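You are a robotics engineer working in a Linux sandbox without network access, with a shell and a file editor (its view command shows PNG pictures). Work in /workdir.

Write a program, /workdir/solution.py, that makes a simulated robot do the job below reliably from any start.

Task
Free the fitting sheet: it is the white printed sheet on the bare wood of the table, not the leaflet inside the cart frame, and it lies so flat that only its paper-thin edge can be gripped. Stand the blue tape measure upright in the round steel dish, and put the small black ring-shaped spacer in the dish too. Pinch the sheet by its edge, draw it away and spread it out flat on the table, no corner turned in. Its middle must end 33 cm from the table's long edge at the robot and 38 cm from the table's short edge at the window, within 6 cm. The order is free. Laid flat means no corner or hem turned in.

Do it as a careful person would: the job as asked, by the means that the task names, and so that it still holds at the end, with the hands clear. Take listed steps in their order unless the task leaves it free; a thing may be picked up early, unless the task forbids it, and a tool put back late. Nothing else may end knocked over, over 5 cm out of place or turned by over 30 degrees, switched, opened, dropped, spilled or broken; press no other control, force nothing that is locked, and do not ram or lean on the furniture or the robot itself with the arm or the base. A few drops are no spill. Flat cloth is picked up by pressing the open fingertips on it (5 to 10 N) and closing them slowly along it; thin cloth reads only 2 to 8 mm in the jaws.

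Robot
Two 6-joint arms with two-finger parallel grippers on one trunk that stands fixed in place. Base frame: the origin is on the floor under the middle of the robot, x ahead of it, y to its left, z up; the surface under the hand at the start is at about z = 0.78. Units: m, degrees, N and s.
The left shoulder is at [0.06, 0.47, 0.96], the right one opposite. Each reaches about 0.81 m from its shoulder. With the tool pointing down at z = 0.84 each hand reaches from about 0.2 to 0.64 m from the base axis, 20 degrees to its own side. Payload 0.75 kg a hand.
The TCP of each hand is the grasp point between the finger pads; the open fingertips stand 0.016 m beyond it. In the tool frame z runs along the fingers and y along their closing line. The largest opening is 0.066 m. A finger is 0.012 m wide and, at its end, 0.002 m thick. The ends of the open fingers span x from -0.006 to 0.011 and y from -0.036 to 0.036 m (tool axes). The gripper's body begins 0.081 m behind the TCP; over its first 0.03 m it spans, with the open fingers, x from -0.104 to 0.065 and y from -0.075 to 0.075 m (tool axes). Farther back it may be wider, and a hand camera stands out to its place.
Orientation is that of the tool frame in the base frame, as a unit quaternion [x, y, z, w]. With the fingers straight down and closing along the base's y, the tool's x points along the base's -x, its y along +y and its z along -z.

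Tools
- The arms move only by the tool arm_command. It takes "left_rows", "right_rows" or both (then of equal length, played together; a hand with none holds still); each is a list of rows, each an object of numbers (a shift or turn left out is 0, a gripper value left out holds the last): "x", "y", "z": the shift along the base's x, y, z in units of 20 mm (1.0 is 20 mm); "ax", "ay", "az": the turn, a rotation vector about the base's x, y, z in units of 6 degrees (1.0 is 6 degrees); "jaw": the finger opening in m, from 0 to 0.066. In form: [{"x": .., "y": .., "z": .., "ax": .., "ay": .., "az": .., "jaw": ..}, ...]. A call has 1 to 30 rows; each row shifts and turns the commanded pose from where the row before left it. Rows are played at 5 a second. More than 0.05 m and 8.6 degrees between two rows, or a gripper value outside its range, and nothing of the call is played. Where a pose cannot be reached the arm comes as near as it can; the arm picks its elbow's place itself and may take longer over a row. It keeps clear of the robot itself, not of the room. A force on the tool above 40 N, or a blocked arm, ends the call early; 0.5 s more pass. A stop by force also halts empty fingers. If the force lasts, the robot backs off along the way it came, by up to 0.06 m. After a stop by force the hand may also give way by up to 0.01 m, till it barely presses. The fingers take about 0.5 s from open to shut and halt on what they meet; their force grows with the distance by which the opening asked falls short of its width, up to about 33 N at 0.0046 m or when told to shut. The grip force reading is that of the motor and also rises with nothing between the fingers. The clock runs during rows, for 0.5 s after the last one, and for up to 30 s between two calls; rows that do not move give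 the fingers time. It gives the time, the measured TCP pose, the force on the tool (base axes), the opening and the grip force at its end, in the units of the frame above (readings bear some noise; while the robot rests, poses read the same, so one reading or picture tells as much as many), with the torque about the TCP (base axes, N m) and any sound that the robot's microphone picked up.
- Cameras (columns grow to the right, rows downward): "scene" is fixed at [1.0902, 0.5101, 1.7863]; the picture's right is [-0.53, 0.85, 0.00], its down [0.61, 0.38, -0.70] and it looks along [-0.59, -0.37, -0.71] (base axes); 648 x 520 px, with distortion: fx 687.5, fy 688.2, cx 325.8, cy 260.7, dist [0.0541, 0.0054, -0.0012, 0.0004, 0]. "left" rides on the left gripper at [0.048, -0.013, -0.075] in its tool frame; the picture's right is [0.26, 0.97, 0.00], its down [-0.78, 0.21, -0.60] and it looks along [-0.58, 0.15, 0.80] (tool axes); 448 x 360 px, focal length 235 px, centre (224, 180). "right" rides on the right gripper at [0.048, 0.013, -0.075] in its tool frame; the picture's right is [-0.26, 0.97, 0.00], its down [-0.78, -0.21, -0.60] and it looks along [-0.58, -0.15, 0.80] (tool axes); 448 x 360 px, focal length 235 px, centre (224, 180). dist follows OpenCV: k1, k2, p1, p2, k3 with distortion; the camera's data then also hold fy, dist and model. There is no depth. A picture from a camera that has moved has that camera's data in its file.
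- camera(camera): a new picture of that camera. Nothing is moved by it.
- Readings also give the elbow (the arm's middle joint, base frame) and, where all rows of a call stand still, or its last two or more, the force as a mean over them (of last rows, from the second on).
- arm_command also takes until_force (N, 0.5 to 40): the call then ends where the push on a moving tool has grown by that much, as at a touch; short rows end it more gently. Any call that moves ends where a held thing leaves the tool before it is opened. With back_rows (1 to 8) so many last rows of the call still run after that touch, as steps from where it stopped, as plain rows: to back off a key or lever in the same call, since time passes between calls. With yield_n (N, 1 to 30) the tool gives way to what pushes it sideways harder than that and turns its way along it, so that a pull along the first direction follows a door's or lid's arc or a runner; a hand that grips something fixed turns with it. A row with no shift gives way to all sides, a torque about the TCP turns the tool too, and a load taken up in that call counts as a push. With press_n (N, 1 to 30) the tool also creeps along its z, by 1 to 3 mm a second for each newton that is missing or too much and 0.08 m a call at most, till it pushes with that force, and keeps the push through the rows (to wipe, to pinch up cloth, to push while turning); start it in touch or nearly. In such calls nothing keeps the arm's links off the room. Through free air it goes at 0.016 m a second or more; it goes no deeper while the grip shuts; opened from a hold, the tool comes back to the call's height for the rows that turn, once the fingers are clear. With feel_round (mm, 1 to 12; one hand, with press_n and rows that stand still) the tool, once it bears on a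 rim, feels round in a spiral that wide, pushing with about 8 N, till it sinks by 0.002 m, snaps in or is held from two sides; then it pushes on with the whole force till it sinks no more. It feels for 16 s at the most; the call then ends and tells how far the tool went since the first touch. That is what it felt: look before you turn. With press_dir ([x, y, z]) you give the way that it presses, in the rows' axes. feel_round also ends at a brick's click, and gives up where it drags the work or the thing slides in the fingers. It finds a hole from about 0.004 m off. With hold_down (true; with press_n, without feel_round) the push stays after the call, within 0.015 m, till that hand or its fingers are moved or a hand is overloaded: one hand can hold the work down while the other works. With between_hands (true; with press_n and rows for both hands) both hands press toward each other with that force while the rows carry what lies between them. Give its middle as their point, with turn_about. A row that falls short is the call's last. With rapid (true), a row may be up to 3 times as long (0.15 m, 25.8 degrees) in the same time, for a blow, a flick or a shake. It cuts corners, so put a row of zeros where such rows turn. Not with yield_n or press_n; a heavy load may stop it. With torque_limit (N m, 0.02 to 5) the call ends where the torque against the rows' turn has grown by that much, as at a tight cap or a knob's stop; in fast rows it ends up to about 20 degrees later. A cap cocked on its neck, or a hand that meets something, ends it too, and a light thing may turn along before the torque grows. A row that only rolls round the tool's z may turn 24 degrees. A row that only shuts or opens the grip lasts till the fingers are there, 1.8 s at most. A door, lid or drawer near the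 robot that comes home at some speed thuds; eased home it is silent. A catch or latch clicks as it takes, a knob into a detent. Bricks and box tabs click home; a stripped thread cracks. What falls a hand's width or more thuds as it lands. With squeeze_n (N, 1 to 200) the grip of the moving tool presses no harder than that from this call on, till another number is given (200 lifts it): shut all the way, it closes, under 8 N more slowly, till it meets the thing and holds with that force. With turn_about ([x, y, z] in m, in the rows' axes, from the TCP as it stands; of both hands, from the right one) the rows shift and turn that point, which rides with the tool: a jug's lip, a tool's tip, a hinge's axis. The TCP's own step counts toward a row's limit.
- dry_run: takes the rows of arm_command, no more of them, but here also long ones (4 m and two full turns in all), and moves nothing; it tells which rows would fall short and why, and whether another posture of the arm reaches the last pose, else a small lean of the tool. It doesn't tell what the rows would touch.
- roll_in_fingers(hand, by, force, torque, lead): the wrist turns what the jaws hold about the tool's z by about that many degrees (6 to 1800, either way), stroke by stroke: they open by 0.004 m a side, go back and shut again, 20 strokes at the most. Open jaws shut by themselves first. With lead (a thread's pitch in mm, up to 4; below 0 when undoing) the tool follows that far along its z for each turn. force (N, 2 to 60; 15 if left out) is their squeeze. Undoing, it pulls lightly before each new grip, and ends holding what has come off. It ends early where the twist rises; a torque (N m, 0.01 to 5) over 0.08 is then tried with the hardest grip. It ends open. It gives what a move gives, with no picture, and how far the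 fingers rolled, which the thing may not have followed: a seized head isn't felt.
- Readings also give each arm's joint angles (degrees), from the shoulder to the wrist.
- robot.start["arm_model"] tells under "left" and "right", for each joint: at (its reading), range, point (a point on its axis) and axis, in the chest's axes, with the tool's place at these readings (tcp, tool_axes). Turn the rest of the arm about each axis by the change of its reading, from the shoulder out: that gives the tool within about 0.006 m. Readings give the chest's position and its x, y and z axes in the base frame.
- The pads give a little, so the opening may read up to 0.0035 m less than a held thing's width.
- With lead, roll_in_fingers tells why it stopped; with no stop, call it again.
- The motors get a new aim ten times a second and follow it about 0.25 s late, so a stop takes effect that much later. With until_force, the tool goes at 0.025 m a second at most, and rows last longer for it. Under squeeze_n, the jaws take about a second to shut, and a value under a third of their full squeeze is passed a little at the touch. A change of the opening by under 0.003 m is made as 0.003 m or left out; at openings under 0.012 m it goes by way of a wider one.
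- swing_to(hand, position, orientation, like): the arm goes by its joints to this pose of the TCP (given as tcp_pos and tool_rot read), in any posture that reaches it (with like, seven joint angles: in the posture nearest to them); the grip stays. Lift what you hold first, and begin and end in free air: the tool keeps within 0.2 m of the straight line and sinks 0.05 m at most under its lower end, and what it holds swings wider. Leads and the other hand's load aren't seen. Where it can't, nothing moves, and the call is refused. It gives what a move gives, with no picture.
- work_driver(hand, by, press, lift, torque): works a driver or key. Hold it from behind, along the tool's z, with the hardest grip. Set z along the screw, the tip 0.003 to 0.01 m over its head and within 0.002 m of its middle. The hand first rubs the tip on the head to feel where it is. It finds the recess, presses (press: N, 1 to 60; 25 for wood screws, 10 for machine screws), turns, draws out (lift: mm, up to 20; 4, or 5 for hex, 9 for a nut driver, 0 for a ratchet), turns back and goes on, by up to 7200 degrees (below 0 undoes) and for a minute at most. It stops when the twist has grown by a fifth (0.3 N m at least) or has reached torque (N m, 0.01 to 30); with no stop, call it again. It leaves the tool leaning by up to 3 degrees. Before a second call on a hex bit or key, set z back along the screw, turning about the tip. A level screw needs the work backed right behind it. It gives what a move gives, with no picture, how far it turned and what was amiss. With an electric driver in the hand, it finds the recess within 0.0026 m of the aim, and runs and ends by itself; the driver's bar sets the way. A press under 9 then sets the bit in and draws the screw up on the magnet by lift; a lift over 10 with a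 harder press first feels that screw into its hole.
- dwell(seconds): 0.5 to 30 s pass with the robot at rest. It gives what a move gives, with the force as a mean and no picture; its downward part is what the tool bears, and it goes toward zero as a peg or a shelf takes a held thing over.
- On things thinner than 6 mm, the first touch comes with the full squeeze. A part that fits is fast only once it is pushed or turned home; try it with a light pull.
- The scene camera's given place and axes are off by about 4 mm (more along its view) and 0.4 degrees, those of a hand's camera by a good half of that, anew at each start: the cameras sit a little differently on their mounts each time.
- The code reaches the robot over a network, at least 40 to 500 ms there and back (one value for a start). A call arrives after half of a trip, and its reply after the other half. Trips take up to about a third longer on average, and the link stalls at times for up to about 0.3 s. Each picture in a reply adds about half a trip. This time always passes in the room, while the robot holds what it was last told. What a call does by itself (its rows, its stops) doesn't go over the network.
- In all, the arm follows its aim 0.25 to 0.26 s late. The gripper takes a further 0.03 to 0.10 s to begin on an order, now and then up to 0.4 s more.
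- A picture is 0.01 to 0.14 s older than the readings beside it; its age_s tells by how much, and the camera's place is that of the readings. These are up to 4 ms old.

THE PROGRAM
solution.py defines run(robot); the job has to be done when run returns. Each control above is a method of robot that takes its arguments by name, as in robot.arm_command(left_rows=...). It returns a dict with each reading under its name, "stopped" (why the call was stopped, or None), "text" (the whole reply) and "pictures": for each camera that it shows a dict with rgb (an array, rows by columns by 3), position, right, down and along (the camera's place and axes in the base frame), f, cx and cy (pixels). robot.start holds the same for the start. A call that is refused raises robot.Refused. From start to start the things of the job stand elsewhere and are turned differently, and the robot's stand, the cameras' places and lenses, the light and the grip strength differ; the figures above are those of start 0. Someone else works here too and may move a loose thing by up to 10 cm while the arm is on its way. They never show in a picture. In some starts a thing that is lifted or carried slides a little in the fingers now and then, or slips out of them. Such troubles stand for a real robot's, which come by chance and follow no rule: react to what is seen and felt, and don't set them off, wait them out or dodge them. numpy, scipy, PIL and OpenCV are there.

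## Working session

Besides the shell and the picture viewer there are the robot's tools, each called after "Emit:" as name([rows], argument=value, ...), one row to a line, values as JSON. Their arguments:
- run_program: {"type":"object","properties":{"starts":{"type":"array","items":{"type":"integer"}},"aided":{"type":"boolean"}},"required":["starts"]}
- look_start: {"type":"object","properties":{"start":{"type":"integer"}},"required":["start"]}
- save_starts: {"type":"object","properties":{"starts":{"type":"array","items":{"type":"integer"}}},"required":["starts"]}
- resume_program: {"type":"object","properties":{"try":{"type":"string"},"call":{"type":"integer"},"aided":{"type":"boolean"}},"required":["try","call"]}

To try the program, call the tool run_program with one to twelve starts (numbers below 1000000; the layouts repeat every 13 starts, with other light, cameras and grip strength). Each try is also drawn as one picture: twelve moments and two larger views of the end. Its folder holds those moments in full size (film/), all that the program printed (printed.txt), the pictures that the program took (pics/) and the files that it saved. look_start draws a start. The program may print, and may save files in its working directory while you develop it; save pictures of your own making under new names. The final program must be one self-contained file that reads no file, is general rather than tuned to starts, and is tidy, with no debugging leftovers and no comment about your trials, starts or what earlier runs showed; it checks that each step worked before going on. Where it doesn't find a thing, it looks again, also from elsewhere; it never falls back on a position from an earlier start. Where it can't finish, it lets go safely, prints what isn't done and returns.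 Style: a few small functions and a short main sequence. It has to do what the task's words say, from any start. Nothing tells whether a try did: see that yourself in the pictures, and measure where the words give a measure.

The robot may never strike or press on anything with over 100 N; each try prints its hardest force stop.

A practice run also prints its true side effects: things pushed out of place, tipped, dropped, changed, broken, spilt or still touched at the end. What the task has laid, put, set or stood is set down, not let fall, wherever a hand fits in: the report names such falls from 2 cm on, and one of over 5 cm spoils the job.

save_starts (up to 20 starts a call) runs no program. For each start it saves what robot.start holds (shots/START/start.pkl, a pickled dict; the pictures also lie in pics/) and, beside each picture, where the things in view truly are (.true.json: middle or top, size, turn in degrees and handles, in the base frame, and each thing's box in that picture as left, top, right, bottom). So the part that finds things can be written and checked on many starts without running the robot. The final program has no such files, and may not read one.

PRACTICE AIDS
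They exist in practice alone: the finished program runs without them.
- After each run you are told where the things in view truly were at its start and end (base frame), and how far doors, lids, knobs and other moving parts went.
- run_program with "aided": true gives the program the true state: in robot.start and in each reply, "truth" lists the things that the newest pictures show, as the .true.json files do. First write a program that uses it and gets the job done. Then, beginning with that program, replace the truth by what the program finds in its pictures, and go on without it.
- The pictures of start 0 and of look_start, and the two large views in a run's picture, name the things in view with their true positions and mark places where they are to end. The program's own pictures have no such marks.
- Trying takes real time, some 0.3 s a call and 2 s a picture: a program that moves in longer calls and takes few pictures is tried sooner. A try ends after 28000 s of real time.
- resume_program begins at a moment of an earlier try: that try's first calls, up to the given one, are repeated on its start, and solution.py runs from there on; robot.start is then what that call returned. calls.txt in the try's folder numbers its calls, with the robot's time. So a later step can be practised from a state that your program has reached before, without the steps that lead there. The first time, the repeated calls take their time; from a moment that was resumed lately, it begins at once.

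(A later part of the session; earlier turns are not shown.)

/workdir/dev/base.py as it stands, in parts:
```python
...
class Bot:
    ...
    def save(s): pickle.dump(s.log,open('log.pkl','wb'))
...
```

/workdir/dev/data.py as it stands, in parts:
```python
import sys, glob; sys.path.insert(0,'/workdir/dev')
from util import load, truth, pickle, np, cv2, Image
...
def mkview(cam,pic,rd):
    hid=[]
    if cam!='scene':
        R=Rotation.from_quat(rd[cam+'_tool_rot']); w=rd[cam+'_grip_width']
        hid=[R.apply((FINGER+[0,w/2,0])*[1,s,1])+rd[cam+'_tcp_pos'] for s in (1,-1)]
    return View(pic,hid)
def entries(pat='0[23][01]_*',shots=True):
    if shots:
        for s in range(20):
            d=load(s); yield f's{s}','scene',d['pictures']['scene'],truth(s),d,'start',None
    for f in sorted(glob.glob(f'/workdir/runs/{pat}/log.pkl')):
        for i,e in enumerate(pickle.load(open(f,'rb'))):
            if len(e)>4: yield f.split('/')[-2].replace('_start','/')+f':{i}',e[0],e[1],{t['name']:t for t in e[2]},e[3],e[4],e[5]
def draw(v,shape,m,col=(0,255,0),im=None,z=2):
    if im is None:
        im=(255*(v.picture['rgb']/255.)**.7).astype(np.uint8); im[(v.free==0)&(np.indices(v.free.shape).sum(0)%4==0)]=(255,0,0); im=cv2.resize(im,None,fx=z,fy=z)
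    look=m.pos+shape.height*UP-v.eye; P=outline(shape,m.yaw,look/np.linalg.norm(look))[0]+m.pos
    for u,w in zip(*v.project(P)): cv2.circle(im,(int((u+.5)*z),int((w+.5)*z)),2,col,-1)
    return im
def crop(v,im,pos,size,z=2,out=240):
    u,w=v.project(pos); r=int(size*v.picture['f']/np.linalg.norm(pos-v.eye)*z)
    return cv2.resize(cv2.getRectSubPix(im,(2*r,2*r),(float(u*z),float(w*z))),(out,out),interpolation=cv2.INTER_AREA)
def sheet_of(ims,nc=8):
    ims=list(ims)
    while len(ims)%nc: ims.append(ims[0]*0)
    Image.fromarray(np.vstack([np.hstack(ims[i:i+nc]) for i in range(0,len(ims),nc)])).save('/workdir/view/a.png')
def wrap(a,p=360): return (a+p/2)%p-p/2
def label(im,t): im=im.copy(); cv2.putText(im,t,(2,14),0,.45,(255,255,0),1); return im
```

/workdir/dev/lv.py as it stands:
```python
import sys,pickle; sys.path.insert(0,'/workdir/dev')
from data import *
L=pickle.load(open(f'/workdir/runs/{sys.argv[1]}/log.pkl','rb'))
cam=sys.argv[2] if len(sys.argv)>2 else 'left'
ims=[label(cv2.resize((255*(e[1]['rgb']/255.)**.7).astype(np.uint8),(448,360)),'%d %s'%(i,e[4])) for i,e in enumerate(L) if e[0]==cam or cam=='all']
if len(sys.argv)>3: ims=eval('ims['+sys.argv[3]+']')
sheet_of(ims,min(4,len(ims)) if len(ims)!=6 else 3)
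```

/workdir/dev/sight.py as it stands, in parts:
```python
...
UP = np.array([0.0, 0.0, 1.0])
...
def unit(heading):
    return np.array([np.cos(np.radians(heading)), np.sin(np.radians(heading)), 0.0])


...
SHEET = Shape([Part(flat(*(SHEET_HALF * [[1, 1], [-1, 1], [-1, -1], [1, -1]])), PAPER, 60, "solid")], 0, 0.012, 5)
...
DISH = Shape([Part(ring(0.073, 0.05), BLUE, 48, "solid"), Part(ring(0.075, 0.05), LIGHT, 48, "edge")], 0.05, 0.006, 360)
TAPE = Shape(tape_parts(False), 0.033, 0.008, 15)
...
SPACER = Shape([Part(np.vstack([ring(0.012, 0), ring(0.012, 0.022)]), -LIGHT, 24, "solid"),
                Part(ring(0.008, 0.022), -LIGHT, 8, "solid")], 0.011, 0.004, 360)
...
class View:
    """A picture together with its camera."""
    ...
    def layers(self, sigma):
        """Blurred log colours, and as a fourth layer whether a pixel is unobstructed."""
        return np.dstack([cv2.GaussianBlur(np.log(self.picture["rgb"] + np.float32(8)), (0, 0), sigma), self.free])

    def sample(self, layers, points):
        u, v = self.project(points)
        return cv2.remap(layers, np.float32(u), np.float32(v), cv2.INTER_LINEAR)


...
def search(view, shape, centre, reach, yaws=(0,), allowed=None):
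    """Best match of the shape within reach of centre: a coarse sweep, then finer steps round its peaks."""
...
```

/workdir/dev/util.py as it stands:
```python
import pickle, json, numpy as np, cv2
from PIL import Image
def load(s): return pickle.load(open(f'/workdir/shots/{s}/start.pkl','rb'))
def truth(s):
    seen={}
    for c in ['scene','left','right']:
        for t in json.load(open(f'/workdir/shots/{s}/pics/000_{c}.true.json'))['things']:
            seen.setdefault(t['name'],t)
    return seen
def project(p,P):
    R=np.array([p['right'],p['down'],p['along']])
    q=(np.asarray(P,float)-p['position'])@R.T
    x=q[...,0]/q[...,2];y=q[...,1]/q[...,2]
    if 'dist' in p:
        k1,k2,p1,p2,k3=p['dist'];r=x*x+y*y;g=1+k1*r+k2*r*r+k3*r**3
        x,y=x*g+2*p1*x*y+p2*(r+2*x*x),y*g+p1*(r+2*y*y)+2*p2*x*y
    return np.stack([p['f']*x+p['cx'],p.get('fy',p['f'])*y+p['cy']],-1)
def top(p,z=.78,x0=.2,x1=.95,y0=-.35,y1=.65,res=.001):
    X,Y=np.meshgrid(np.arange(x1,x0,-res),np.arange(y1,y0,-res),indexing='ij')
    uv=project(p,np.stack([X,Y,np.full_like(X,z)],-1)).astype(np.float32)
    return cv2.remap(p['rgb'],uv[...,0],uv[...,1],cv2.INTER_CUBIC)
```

Emit:
resume_program(try="030_start4", call=131, aided=true)

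```text
start 4: the program ran to its end; ended at 226 s after 29 calls; force stops 0; side effects: none; picture: runs/047_start4/film.png
truly, at the start (base frame, m): tape measure middle [0.485, 0.204, 0.814], turned 78.0 degrees; parts dish top [0.38, -0.09, 0.802], turned 90.0 degrees; wheel spacer middle [0.473, 0.061, 0.791], turned 145.0 degrees; wheel fitting sheet middle [0.415, 0.185, 0.78], its own corners [[0.533, 0.051, 0.78], [0.513, 0.334, 0.78], [0.297, 0.319, 0.78], [0.317, 0.036, 0.78]], 100% lying open; assembly table right end top [0.61, 0.19, 0.78], turned 90.0 degrees; steel parts dish middle [0.38, -0.09, 0.809], turned 90.0 degrees; lock nut middle [0.512, -0.168, 0.849], turned 90.0 degrees
truly, at the end (base frame, m): tape measure middle [0.393, -0.089, 0.836], turned 89.0 degrees; parts dish top [0.38, -0.09, 0.802], turned 90.0 degrees; wheel spacer middle [0.341, -0.088, 0.813], turned 63.0 degrees; wheel fitting sheet middle [0.367, 0.176, 0.78], its own corners [[0.481, 0.039, 0.78], [0.47, 0.322, 0.78], [0.254, 0.314, 0.779], [0.265, 0.03, 0.78]], 100% lying open; assembly table right end top [0.61, 0.19, 0.78], turned 90.0 degrees; steel parts dish middle [0.38, -0.09, 0.809], turned 90.0 degrees; lock nut middle [0.512, -0.168, 0.849], turned 90.0 degrees; tow handle middle [0.763, 0.45, 0.793], turned 90.0 degrees
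VAR th=32
pressed c 0.405 0.184 yaw 6 edge 0.297 cz [0 0 0 0] top 0 | tip 0.350 2 r0 w0.0 g22
slid c 0.371 0.184 yaw 6 edge 0.264 cz [ 0  0 -1  0] top 0 | tip 0.315 3 r1 w0.0 g22
slid c 0.361 0.184 yaw 6 edge 0.254 cz [ 0  0 -1  0] top 0 | tip 0.305 3 r1 w0.0 g22
up c 0.356 0.186 yaw 5 edge 0.248 cz [ 0  0 -2  0] top 0 | tip 0.304 44 r1 w0.0 g22
above c 0.356 0.186 yaw 5 edge 0.248 cz [ 0  0 -2  0] top 0 | tip 0.236 19 r-32 w59.6 g0
down c 0.362 0.180 yaw 4 edge 0.257 cz [  0   0 -17   0] top 3 | tip 0.246 -19 r-32 w59.6 g0
w40 c 0.367 0.177 yaw 2 edge 0.259 cz [ 0  0 -1  0] top 0 | tip 0.250 -14 r-31 w39.5 g0
w24 c 0.367 0.176 yaw 2 edge 0.260 cz [ 0  0 -1  0] top 0 | tip 0.252 0 r-31 w23.5 g0
w12 c 0.367 0.176 yaw 2 edge 0.260 cz [ 0  0 -1  0] top 0 | tip 0.255 13 r-31 w11.5 g0
w0 c 0.367 0.176 yaw 2 edge 0.260 cz [ 0  0 -1  0] top 0 | tip 0.257 25 r-31 w0.0 g22
```

Emit:
resume_program(try="030_start11", call=143, aided=true)

```text
start 11: the program ran to its end; ended at 222 s after 32 calls; force stops 0; side effects: none; picture: runs/048_start11/film.png
truly, at the start (base frame, m): tape measure middle [0.435, 0.221, 0.814], turned 177.0 degrees; parts dish top [0.38, -0.14, 0.802], turned 90.0 degrees; wheel spacer middle [0.332, 0.072, 0.791], turned 63.0 degrees; wheel fitting sheet middle [0.415, 0.135, 0.78], its own corners [[0.533, 0.001, 0.78], [0.513, 0.284, 0.78], [0.297, 0.269, 0.78], [0.317, -0.014, 0.78]], 100% lying open; assembly table right end top [0.61, 0.14, 0.78], turned 90.0 degrees; steel parts dish middle [0.38, -0.14, 0.809], turned 90.0 degrees; lock nut middle [0.513, -0.218, 0.849], turned 90.0 degrees
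truly, at the end (base frame, m): tape measure middle [0.395, -0.132, 0.836], turned 91.0 degrees; parts dish top [0.38, -0.14, 0.802], turned 90.0 degrees; wheel fitting sheet middle [0.356, 0.133, 0.78], its own corners [[0.47, -0.005, 0.78], [0.457, 0.279, 0.78], [0.242, 0.27, 0.779], [0.254, -0.014, 0.779]], 100% lying open; assembly table right end top [0.61, 0.14, 0.78], turned 90.0 degrees; steel parts dish middle [0.38, -0.14, 0.809], turned 90.0 degrees; lock nut middle [0.513, -0.218, 0.849], turned 90.0 degrees; tow handle middle [0.762, 0.4, 0.793], turned 90.0 degrees
VAR th=32
pressed c 0.420 0.133 yaw 4 edge 0.312 cz [0 0 0 0] top 0 | tip 0.363 3 r0 w0.0 g26
slid c 0.371 0.130 yaw 4 edge 0.264 cz [0 0 0 0] top 0 | tip 0.316 3 r1 w0.0 g26
slid c 0.361 0.129 yaw 3 edge 0.254 cz [0 0 0 0] top 1 | tip 0.306 3 r1 w0.0 g26
up c 0.355 0.133 yaw 3 edge 0.247 cz [ 0  0 -1 -1] top 0 | tip 0.305 43 r1 w0.0 g26
above c 0.355 0.133 yaw 3 edge 0.247 cz [ 0  0 -1 -1] top 0 | tip 0.237 17 r-32 w60.0 g0
down c 0.355 0.133 yaw 3 edge 0.247 cz [ 0  0 -1 -1] top 0 | tip 0.250 -19 r-32 w60.0 g0
w40 c 0.355 0.133 yaw 3 edge 0.248 cz [ 0  0 -7 -1] top 1 | tip 0.250 -16 r-31 w40.0 g0
w24 c 0.356 0.133 yaw 2 edge 0.248 cz [ 0  0 -1 -1] top 0 | tip 0.251 -4 r-30 w24.0 g0
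w12 c 0.356 0.133 yaw 2 edge 0.248 cz [ 0  0 -1 -1] top 0 | tip 0.253 8 r-30 w12.0 g0
w0 c 0.356 0.133 yaw 2 edge 0.248 cz [ 0  0 -1 -1] top 0 | tip 0.254 19 r-29 w0.0 g26
```

```bash
cd /workdir; python3 dev/lv.py 047_start4 left :4; cp view/a.png view/b.png; python3 dev/lv.py 048_start11 left :4; python3 -c "
from PIL import Image; import numpy as np
Image.fromarray(np.vstack([np.array(Image.open('view/b.png')),np.array(Image.open('view/a.png'))])).save('view/a.png')"
```

```text
(no output)
```

View /workdir/view/a.png

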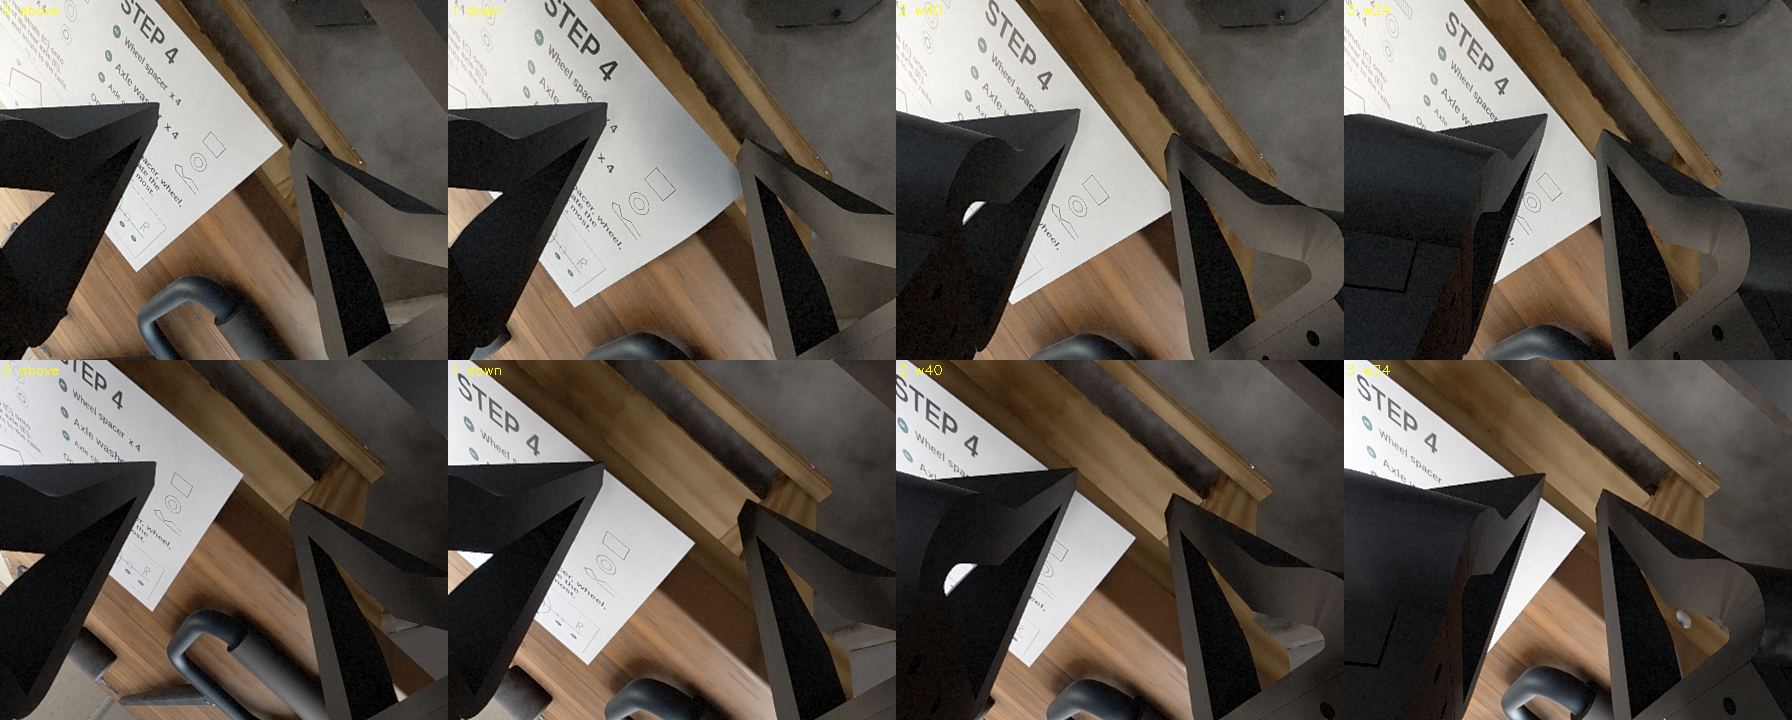

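```bash
cd /workdir; python3 - <<'E'
import sys; sys.path.insert(0,'dev')
from data import *
E=[e for e in entries('030_*',False) if e[1]=='right' and (e[5]=='steel parts dish' or e[4]['right_tcp_pos'][2]>.92 and e[4]['right_tcp_pos'][1]<-.05)]
print(len(E))
ims=[label(cv2.resize((255*(e[2]['rgb']/255.)**.7).astype(np.uint8),(320,257),interpolation=cv2.INTER_AREA),e[0]+' '+e[5][:5]) for e in E]
sheet_of(ims[:24],6)
for s in range(13):
    T=truth(s); a=np.array(T['tape measure']['centre']); b=np.array(T['wheel spacer']['centre']); print(s,a[:2],T['tape measure']['yaw'],b[:2],'%.3f'%np.hypot(*(a-b)[:2]),T['wheel fitting sheet']['centre'][1])
E
```

```text
28
0 [0.447 0.099] -138.0 [0.373 0.06 ] 0.084 0.135
1 [0.402 0.086] -147.0 [0.484 0.159] 0.110 0.135
2 [0.375 0.137] -13.0 [0.517 0.082] 0.152 0.135
3 [0.367 0.205] 169.0 [0.479 0.034] 0.204 0.085
4 [0.485 0.204] 78.0 [0.473 0.061] 0.144 0.185
5 [0.333 0.233] 15.0 [0.479 0.004] 0.272 0.135
6 [0.367 0.173] 39.0 [0.377 0.079] 0.095 0.135
7 [0.456 0.156] 43.0 [0.474 0.057] 0.101 0.135
8 [0.332 0.044] -81.0 [0.429 0.102] 0.113 0.085
9 [0.349 0.246] -165.0 [0.364 0.129] 0.118 0.135
10 [0.307 0.281] 45.0 [0.513 0.054] 0.307 0.185
11 [0.435 0.221] 177.0 [0.332 0.072] 0.181 0.135
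12 [0.423 0.082] -57.0 [0.459 0.16 ] 0.086 0.135
```

View /workdir/view/a.png

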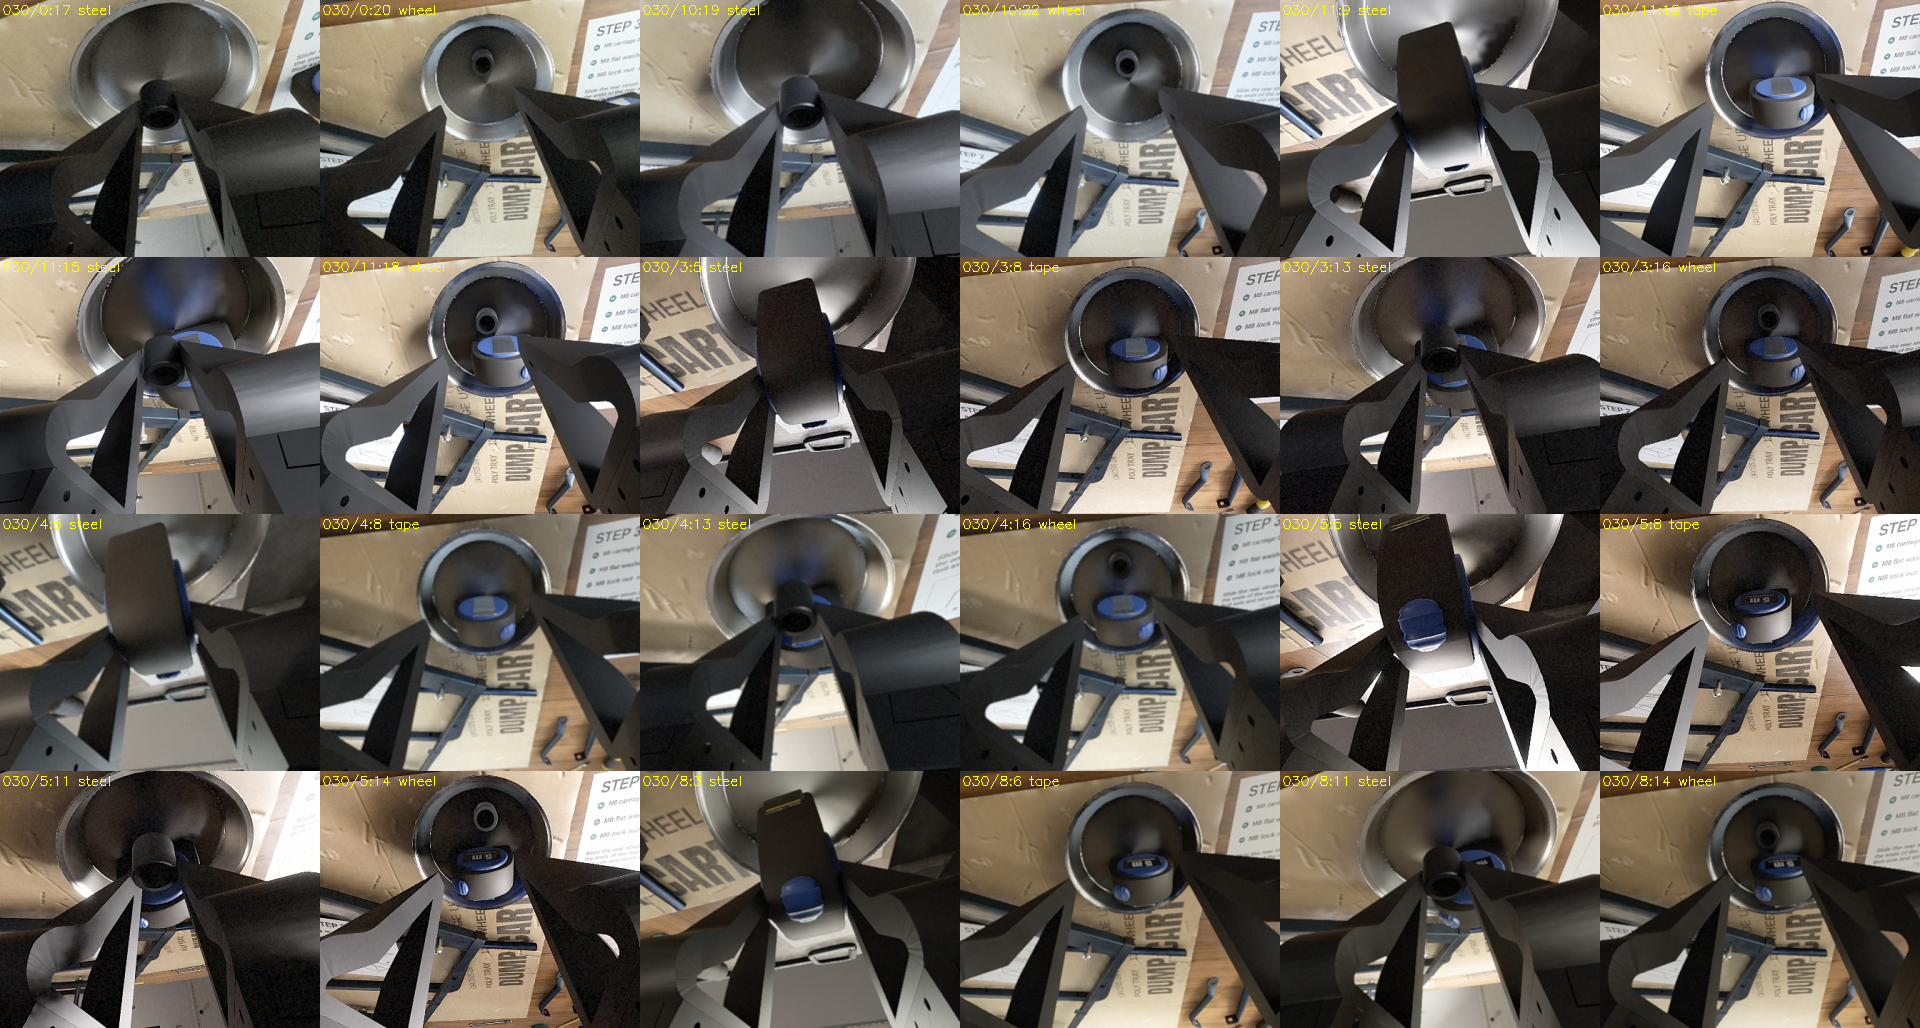

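```bash
cd /workdir; cat > dev/t3.py <<'E'
import sys,time; sys.path.insert(0,'/workdir/dev')
from data import *
WOOD=np.array([1,0,-1])
def table_edge(view,start,outward,length):
    """first place outward from start where the wood ends for good"""
    steps=np.arange(0,.5,.002); side=np.cross(UP,outward)
    pts=start+steps[:,None,None]*outward+np.linspace(-length,length,60)[:,None]*side
    s=view.sample(view.layers(.8),pts); seen=s[...,3]>.99
    wood=np.array([np.median(r[k,:3]@WOOD) if k.sum()>10 else np.nan for r,k in zip(s,seen)])
    return steps,wood
import matplotlib; matplotlib.use('Agg'); import matplotlib.pyplot as plt
fig,ax=plt.subplots(2,3,figsize=(18,10))
for name,cam,pic,T,rd,what,vis in entries('030_*'):
    if what not in('start','goal') or (what=='goal' and cam!='left'): continue
    v=mkview(cam,pic,rd); g=np.array(T['assembly table right end']['top']); c=g+[-.33,.38,0]
    col=2 if cam=='left' else int(name[1:])//10
    st,w=table_edge(v,np.array([.55,.25,.78]),unit(90),.25); ax[0,col].plot(st+.25-c[1],w,label=name)
    st,w=table_edge(v,np.array([.55,.35,.78]),unit(180),.12); ax[1,col].plot(st-.55+c[0],w,label=name)
for a in ax.ravel(): a.axvline(0,c='k'); a.legend(fontsize=7); a.set_xlim(-.2,.2)
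plt.tight_layout(); plt.savefig('/workdir/view/a.png',dpi=80)
E
python3 dev/t3.py
cat > dev/t4.py <<'E'
import sys,time; sys.path.insert(0,'/workdir/dev')
from data import *
for s in range(20):
    d=load(s); T=truth(s); v=View(d['pictures']['scene']); out=[]
    for nm,shape,c,r,yaws in (('wheel fitting sheet',SHEET,(.45,.1,.78),(.15,.2),range(-30,31,5)),('steel parts dish',DISH,(.45,-.1,.78),(.2,.25),(0,)),('tape measure',TAPE,(.47,.1,.78),(.2,.25),range(0,180,15)),('wheel spacer',SPACER,(.47,.1,.78),(.2,.25),(0,))):
        t0=time.time(); m=search(v,shape,np.array(c),np.array(r),list(yaws)); e=(m.pos-T[nm]['centre'])[:2]*1000
        out.append('%4.0f %4.0f %s sc %.2f %.1fs'%(*e,'y%3.0f'%wrap(m.yaw-T[nm].get('yaw',4),180) if len(yaws)>1 else '',m.score,time.time()-t0))
    print(s,' | '.join(out))
E
python3 dev/t4.py
```

```text
0   -1    4 y  0 sc 0.87 0.2s |    2    6  sc 0.62 0.1s |   -1    5 y  2 sc 0.72 0.3s |   -2    4  sc 0.84 0.1s
1    4   -8 y -0 sc 0.86 0.2s |    4   -6  sc 0.71 0.1s |    4   -8 y  5 sc 0.66 0.3s |    5   -7  sc 0.84 0.1s
2   -5    2 y  0 sc 0.78 0.2s |   -4   -2  sc 0.69 0.1s |   -7    2 y  1 sc 0.72 0.3s |   -4    1  sc 0.88 0.1s
3    0    3 y  1 sc 0.90 0.2s |    2    6  sc 0.64 0.1s |    3    4 y -2 sc 0.71 0.3s |    1    4  sc 0.89 0.1s
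4    0    4 y -1 sc 0.75 0.2s |    2    2  sc 0.60 0.1s |    2    9 y -3 sc 0.81 0.3s |    0    5  sc 0.89 0.1s
5    2    3 y -0 sc 0.85 0.2s |    3    6  sc 0.72 0.1s |  249 -343 y 75 sc 0.50 0.3s |    5    5  sc 0.74 0.1s
6   -1    9 y  0 sc 0.82 0.2s |    1    6  sc 0.63 0.1s |   -1    7 y -2 sc 0.73 0.3s |   -1    8  sc 0.89 0.1s
7   -6    6 y  0 sc 0.77 0.2s |   -5    5  sc 0.61 0.1s |   -6    5 y -2 sc 0.83 0.3s |   -6    5  sc 0.87 0.1s
8   -3    0 y -0 sc 0.78 0.2s |   -2   -1  sc 0.66 0.1s |  166  308 y 35 sc 0.54 0.3s |   -1   -0  sc 0.89 0.1s
9    5   10 y -1 sc 0.69 0.2s |    4    7  sc 0.64 0.1s |   10   -4 y-39 sc 0.60 0.3s |    4   10  sc 0.87 0.1s
10   -4    2 y  0 sc 0.74 0.2s |   -4   -1  sc 0.66 0.1s |   75 -320 y-56 sc 0.54 0.3s |   -3   -0  sc 0.87 0.1s
11    5    6 y -0 sc 0.86 0.2s |    6    3  sc 0.66 0.1s |    4    5 y  3 sc 0.62 0.3s |    6    5  sc 0.88 0.1s
12   -4    6 y  0 sc 0.85 0.1s |   -3    4  sc 0.65 0.1s |   -7    5 y  4 sc 0.79 0.3s |   -4    6  sc 0.89 0.1s
13   -1    1 y  1 sc 0.83 0.2s |    1    0  sc 0.62 0.1s |   -2   -2 y -1 sc 0.62 0.3s |    0    1  sc 0.82 0.1s
14    1    7 y  0 sc 0.89 0.2s |    2   10  sc 0.62 0.1s |   -1    5 y -1 sc 0.81 0.3s |    2    7  sc 0.89 0.1s
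15   -8    4 y -0 sc 0.81 0.1s |   -9    0  sc 0.64 0.1s |   -7    2 y  5 sc 0.79 0.3s |   -4    2  sc 0.90 0.1s
16   -0    5 y  0 sc 0.89 0.2s |    4   11  sc 0.66 0.1s |    2    5 y -2 sc 0.70 0.3s |   -1    6  sc 0.89 0.1s
17   -2   -3 y  0 sc 0.86 0.1s |    0   -5  sc 0.62 0.1s |   -1   -2 y -3 sc 0.83 0.3s |   -1   -2  sc 0.89 0.1s
18    5   -4 y -1 sc 0.83 0.2s |   -1  -11  sc 0.69 0.1s |  113   74 y -6 sc 0.69 0.3s |    3   -4  sc 0.77 0.1s
19   -4   -8 y  1 sc 0.70 0.2s |   -0  -10  sc 0.64 0.1s |   -2  -13 y -2 sc 0.71 0.3s |   -3  -10  sc 0.85 0.1sTraceback (most recent call last):
  File "/workdir/dev/t3.py", line 11, in <module>
    import matplotlib; matplotlib.use('Agg'); import matplotlib.pyplot as plt
    ^^^^^^^^^^^^^^^^^
ModuleNotFoundError: No module named 'matplotlib'
```

View /workdir/view/a.png

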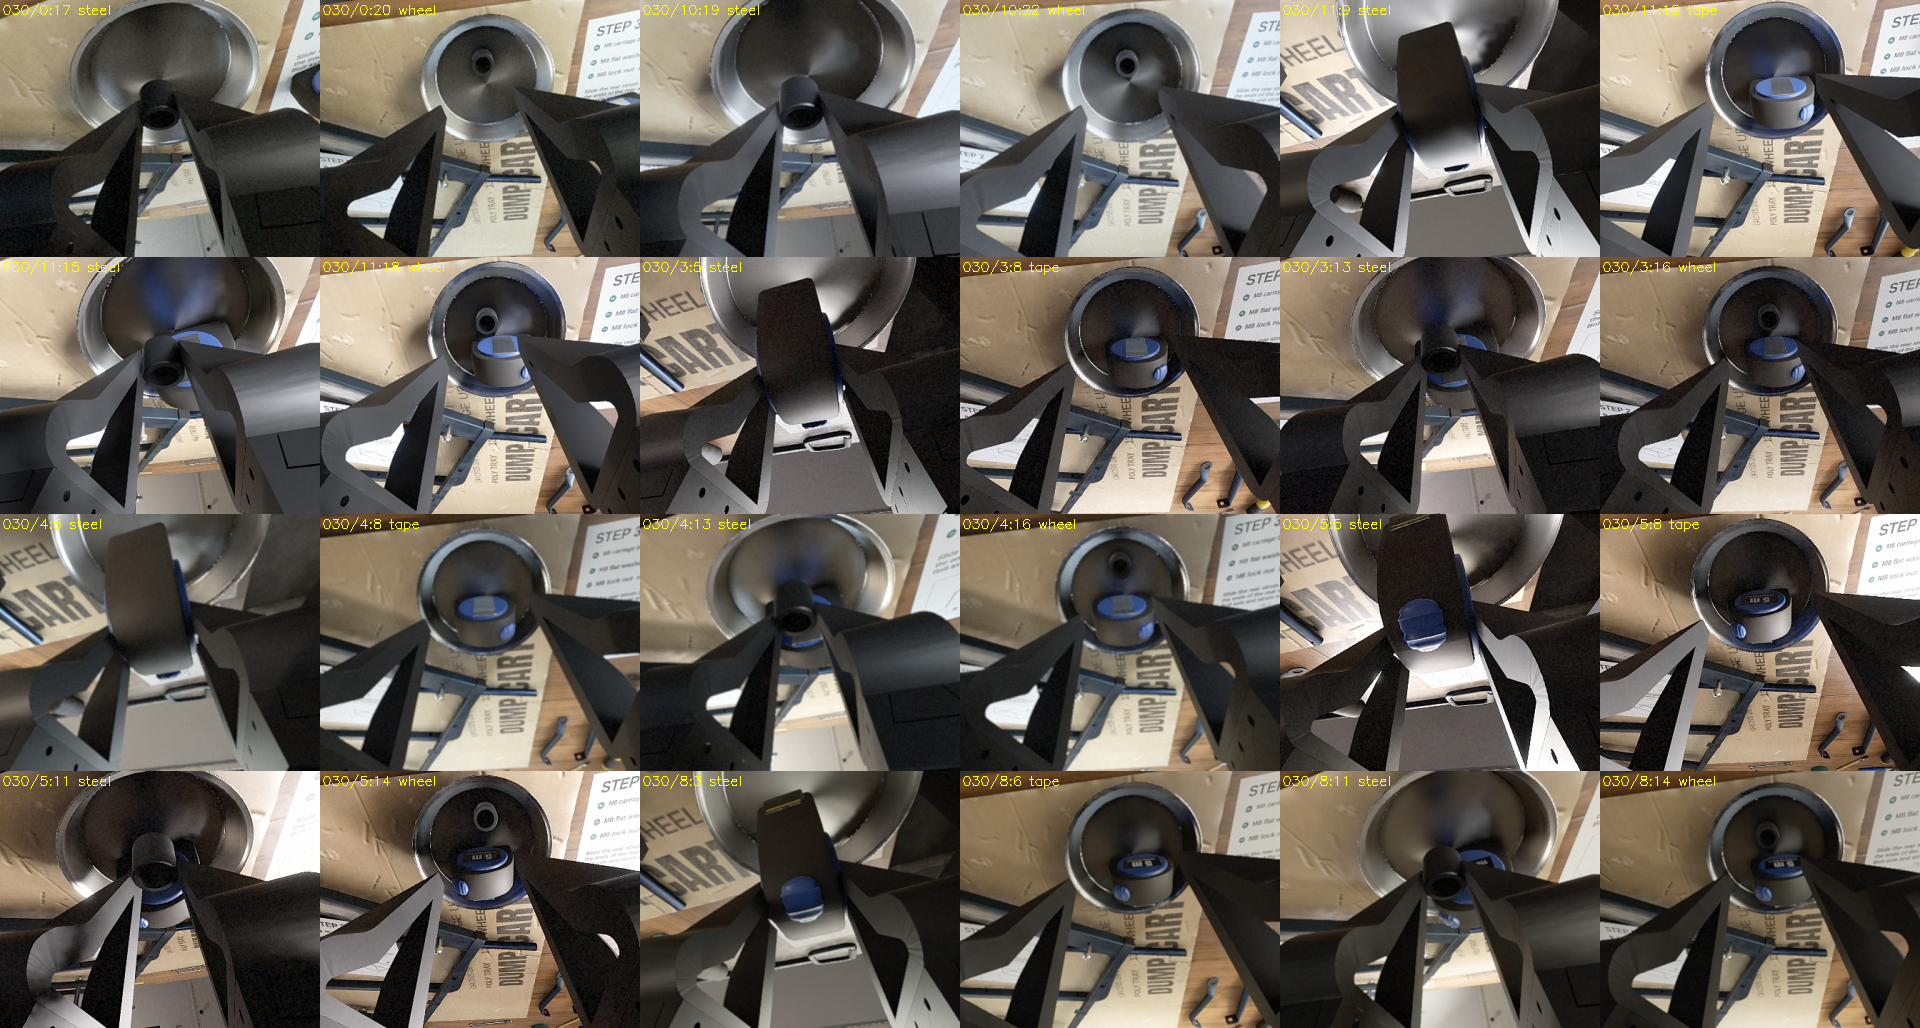

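```bash
cd /workdir; python3 - <<'E'
import sys,time; sys.path.insert(0,'/workdir/dev')
from data import *
ims=[]
for s in range(20):
    d=load(s); T=truth(s); v=View(d['pictures']['scene']); sh=T['wheel fitting sheet']; c=np.array(sh['centre']); t=T['tape measure']
    m=search(v,TAPE,c,np.array((.12,.155)),list(range(0,180,15)))
    im=draw(v,TAPE,m,z=3); ims.append(label(crop(v,im,np.array(t['centre']),.075,3,190),'%d %.2f'%(s,m.score)))
sheet_of(ims,10); top=np.array(Image.open('/workdir/view/a.png'))
WOOD=np.array([1,0,-1])
def prof(view,start,outward,length):
    steps=np.arange(0,.5,.002); side=np.cross(UP,outward)
    pts=start+steps[:,None,None]*outward+np.linspace(-length,length,60)[:,None]*side
    s=view.sample(view.layers(.8),pts); seen=s[...,3]>.99
    return steps,np.array([np.median(r[k,:3]@WOOD) if k.sum()>10 else np.nan for r,k in zip(s,seen)])
P=np.full((2,3,300,633,3),255,np.uint8); rng=np.random.default_rng(0)
for name,cam,pic,T,rd,what,vis in entries('030_*'):
    if what not in('start','goal') or (what=='goal' and cam!='left'): continue
    v=mkview(cam,pic,rd); g=np.array(T['assembly table right end']['top']); c=g+[-.33,.38,0]
    col=2 if cam=='left' else int(name[1:])//10; k=tuple(map(int,rng.integers(0,220,3)))
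    for row,(st,w) in enumerate((prof(v,np.array([.55,.25,.78]),unit(90),.25),prof(v,np.array([.55,.35,.78]),unit(180),.12))):
        x=st+(.25-c[1] if row==0 else c[0]-.55); ok=~np.isnan(w)
        cv2.polylines(P[row,col],[np.int32(np.stack([316+x[ok]*1500,220-w[ok]*130],1))],False,k,1); cv2.line(P[row,col],(316,0),(316,300),(0,0,0)); cv2.line(P[row,col],(0,220),(633,220),(0,0,0))
B=np.vstack([np.hstack(r) for r in P]); Image.fromarray(np.vstack([top[:,:1899],B])).save('/workdir/view/a.png')
E
```

```text
(no output)
```

View /workdir/view/a.png

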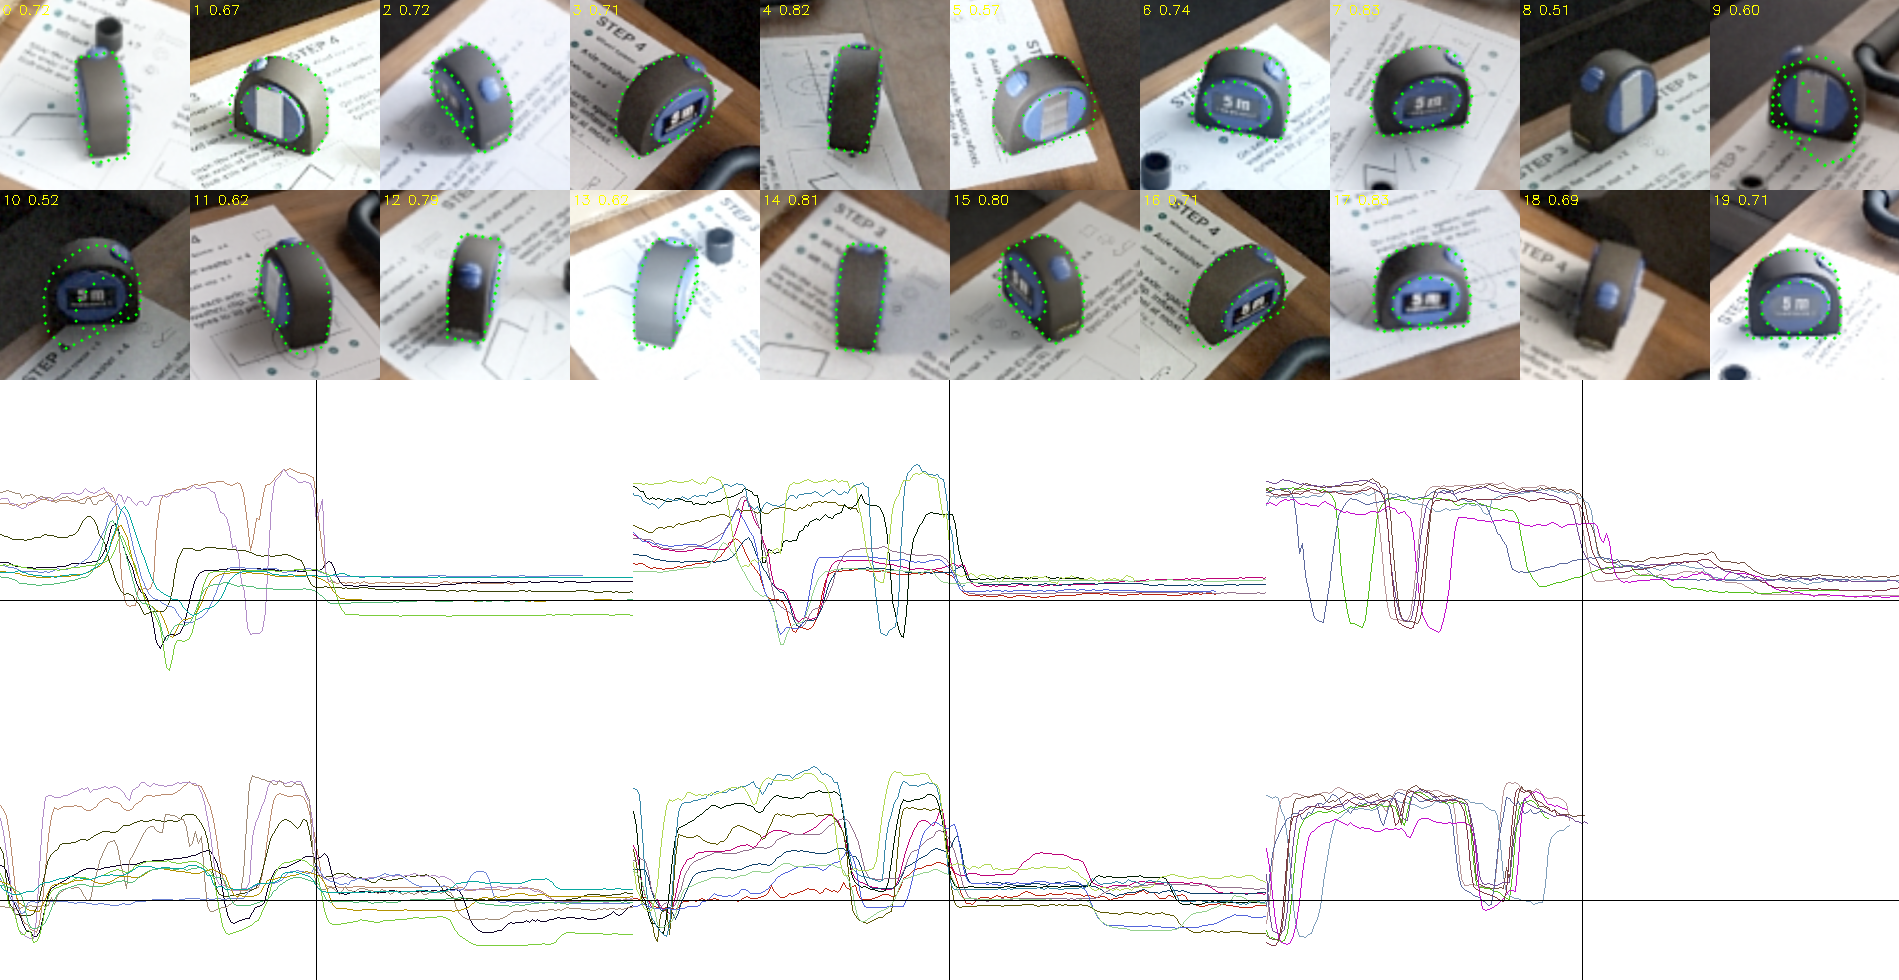

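Emit:
save_starts(starts=[20,21,22,23,24,25,26,27,28,29,30,31,32,33,34,35,36,37,38,39])

```text
shots/20: start.pkl, pics/000_scene.true.json, pics/000_right.true.json, pics/000_left.true.json
shots/21: start.pkl, pics/000_scene.true.json, pics/000_right.true.json, pics/000_left.true.json
shots/22: start.pkl, pics/000_scene.true.json, pics/000_right.true.json, pics/000_left.true.json
shots/23: start.pkl, pics/000_scene.true.json, pics/000_right.true.json, pics/000_left.true.json
shots/24: start.pkl, pics/000_scene.true.json, pics/000_right.true.json, pics/000_left.true.json
shots/25: start.pkl, pics/000_scene.true.json, pics/000_right.true.json, pics/000_left.true.json
shots/26: start.pkl, pics/000_scene.true.json, pics/000_right.true.json, pics/000_left.true.json
shots/27: start.pkl, pics/000_scene.true.json, pics/000_right.true.json, pics/000_left.true.json
shots/28: start.pkl, pics/000_scene.true.json, pics/000_right.true.json, pics/000_left.true.json
shots/29: start.pkl, pics/000_scene.true.json, pics/000_right.true.json, pics/000_left.true.json
shots/30: start.pkl, pics/000_scene.true.json, pics/000_right.true.json, pics/000_left.true.json
shots/31: start.pkl, pics/000_scene.true.json, pics/000_right.true.json, pics/000_left.true.json
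shots/32: start.pkl, pics/000_scene.true.json, pics/000_right.true.json, pics/000_left.true.json
shots/33: start.pkl, pics/000_scene.true.json, pics/000_right.true.json, pics/000_left.true.json
shots/34: start.pkl, pics/000_scene.true.json, pics/000_right.true.json, pics/000_left.true.json
shots/35: start.pkl, pics/000_scene.true.json, pics/000_right.true.json, pics/000_left.true.json
shots/36: start.pkl, pics/000_scene.true.json, pics/000_right.true.json, pics/000_left.true.json
shots/37: start.pkl, pics/000_scene.true.json, pics/000_right.true.json, pics/000_left.true.json
shots/38: start.pkl, pics/000_scene.true.json, pics/000_right.true.json, pics/000_left.true.json
shots/39: start.pkl, pics/000_scene.true.json, pics/000_right.true.json, pics/000_left.true.json
```

Emit:
save_starts(starts=[40,41,42,43,44,45,46,47,48,49,50,51,52,53,54,55,56,57,58,59])

```text
shots/40: start.pkl, pics/000_scene.true.json, pics/000_right.true.json, pics/000_left.true.json
shots/41: start.pkl, pics/000_scene.true.json, pics/000_right.true.json, pics/000_left.true.json
shots/42: start.pkl, pics/000_scene.true.json, pics/000_right.true.json, pics/000_left.true.json
shots/43: start.pkl, pics/000_scene.true.json, pics/000_right.true.json, pics/000_left.true.json
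shots/44: start.pkl, pics/000_scene.true.json, pics/000_right.true.json, pics/000_left.true.json
shots/45: start.pkl, pics/000_scene.true.json, pics/000_right.true.json, pics/000_left.true.json
shots/46: start.pkl, pics/000_scene.true.json, pics/000_right.true.json, pics/000_left.true.json
shots/47: start.pkl, pics/000_scene.true.json, pics/000_right.true.json, pics/000_left.true.json
shots/48: start.pkl, pics/000_scene.true.json, pics/000_right.true.json, pics/000_left.true.json
shots/49: start.pkl, pics/000_scene.true.json, pics/000_right.true.json, pics/000_left.true.json
shots/50: start.pkl, pics/000_scene.true.json, pics/000_right.true.json, pics/000_left.true.json
shots/51: start.pkl, pics/000_scene.true.json, pics/000_right.true.json, pics/000_left.true.json
shots/52: start.pkl, pics/000_scene.true.json, pics/000_right.true.json, pics/000_left.true.json
shots/53: start.pkl, pics/000_scene.true.json, pics/000_right.true.json, pics/000_left.true.json
shots/54: start.pkl, pics/000_scene.true.json, pics/000_right.true.json, pics/000_left.true.json
shots/55: start.pkl, pics/000_scene.true.json, pics/000_right.true.json, pics/000_left.true.json
shots/56: start.pkl, pics/000_scene.true.json, pics/000_right.true.json, pics/000_left.true.json
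shots/57: start.pkl, pics/000_scene.true.json, pics/000_right.true.json, pics/000_left.true.json
shots/58: start.pkl, pics/000_scene.true.json, pics/000_right.true.json, pics/000_left.true.json
shots/59: start.pkl, pics/000_scene.true.json, pics/000_right.true.json, pics/000_left.true.json
```

Emit:
save_starts(starts=[60,61,62,63,64,65,66,67,68,69,70,71,72,73,74,75,76,77,78,79])

```text
shots/60: start.pkl, pics/000_scene.true.json, pics/000_right.true.json, pics/000_left.true.json
shots/61: start.pkl, pics/000_scene.true.json, pics/000_right.true.json, pics/000_left.true.json
shots/62: start.pkl, pics/000_scene.true.json, pics/000_right.true.json, pics/000_left.true.json
shots/63: start.pkl, pics/000_scene.true.json, pics/000_right.true.json, pics/000_left.true.json
shots/64: start.pkl, pics/000_scene.true.json, pics/000_right.true.json, pics/000_left.true.json
shots/65: start.pkl, pics/000_scene.true.json, pics/000_right.true.json, pics/000_left.true.json
shots/66: start.pkl, pics/000_scene.true.json, pics/000_right.true.json, pics/000_left.true.json
shots/67: start.pkl, pics/000_scene.true.json, pics/000_right.true.json, pics/000_left.true.json
shots/68: start.pkl, pics/000_scene.true.json, pics/000_right.true.json, pics/000_left.true.json
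shots/69: start.pkl, pics/000_scene.true.json, pics/000_right.true.json, pics/000_left.true.json
shots/70: start.pkl, pics/000_scene.true.json, pics/000_right.true.json, pics/000_left.true.json
shots/71: start.pkl, pics/000_scene.true.json, pics/000_right.true.json, pics/000_left.true.json
shots/72: start.pkl, pics/000_scene.true.json, pics/000_right.true.json, pics/000_left.true.json
shots/73: start.pkl, pics/000_scene.true.json, pics/000_right.true.json, pics/000_left.true.json
shots/74: start.pkl, pics/000_scene.true.json, pics/000_right.true.json, pics/000_left.true.json
shots/75: start.pkl, pics/000_scene.true.json, pics/000_right.true.json, pics/000_left.true.json
shots/76: start.pkl, pics/000_scene.true.json, pics/000_right.true.json, pics/000_left.true.json
shots/77: start.pkl, pics/000_scene.true.json, pics/000_right.true.json, pics/000_left.true.json
shots/78: start.pkl, pics/000_scene.true.json, pics/000_right.true.json, pics/000_left.true.json
shots/79: start.pkl, pics/000_scene.true.json, pics/000_right.true.json, pics/000_left.true.json
```

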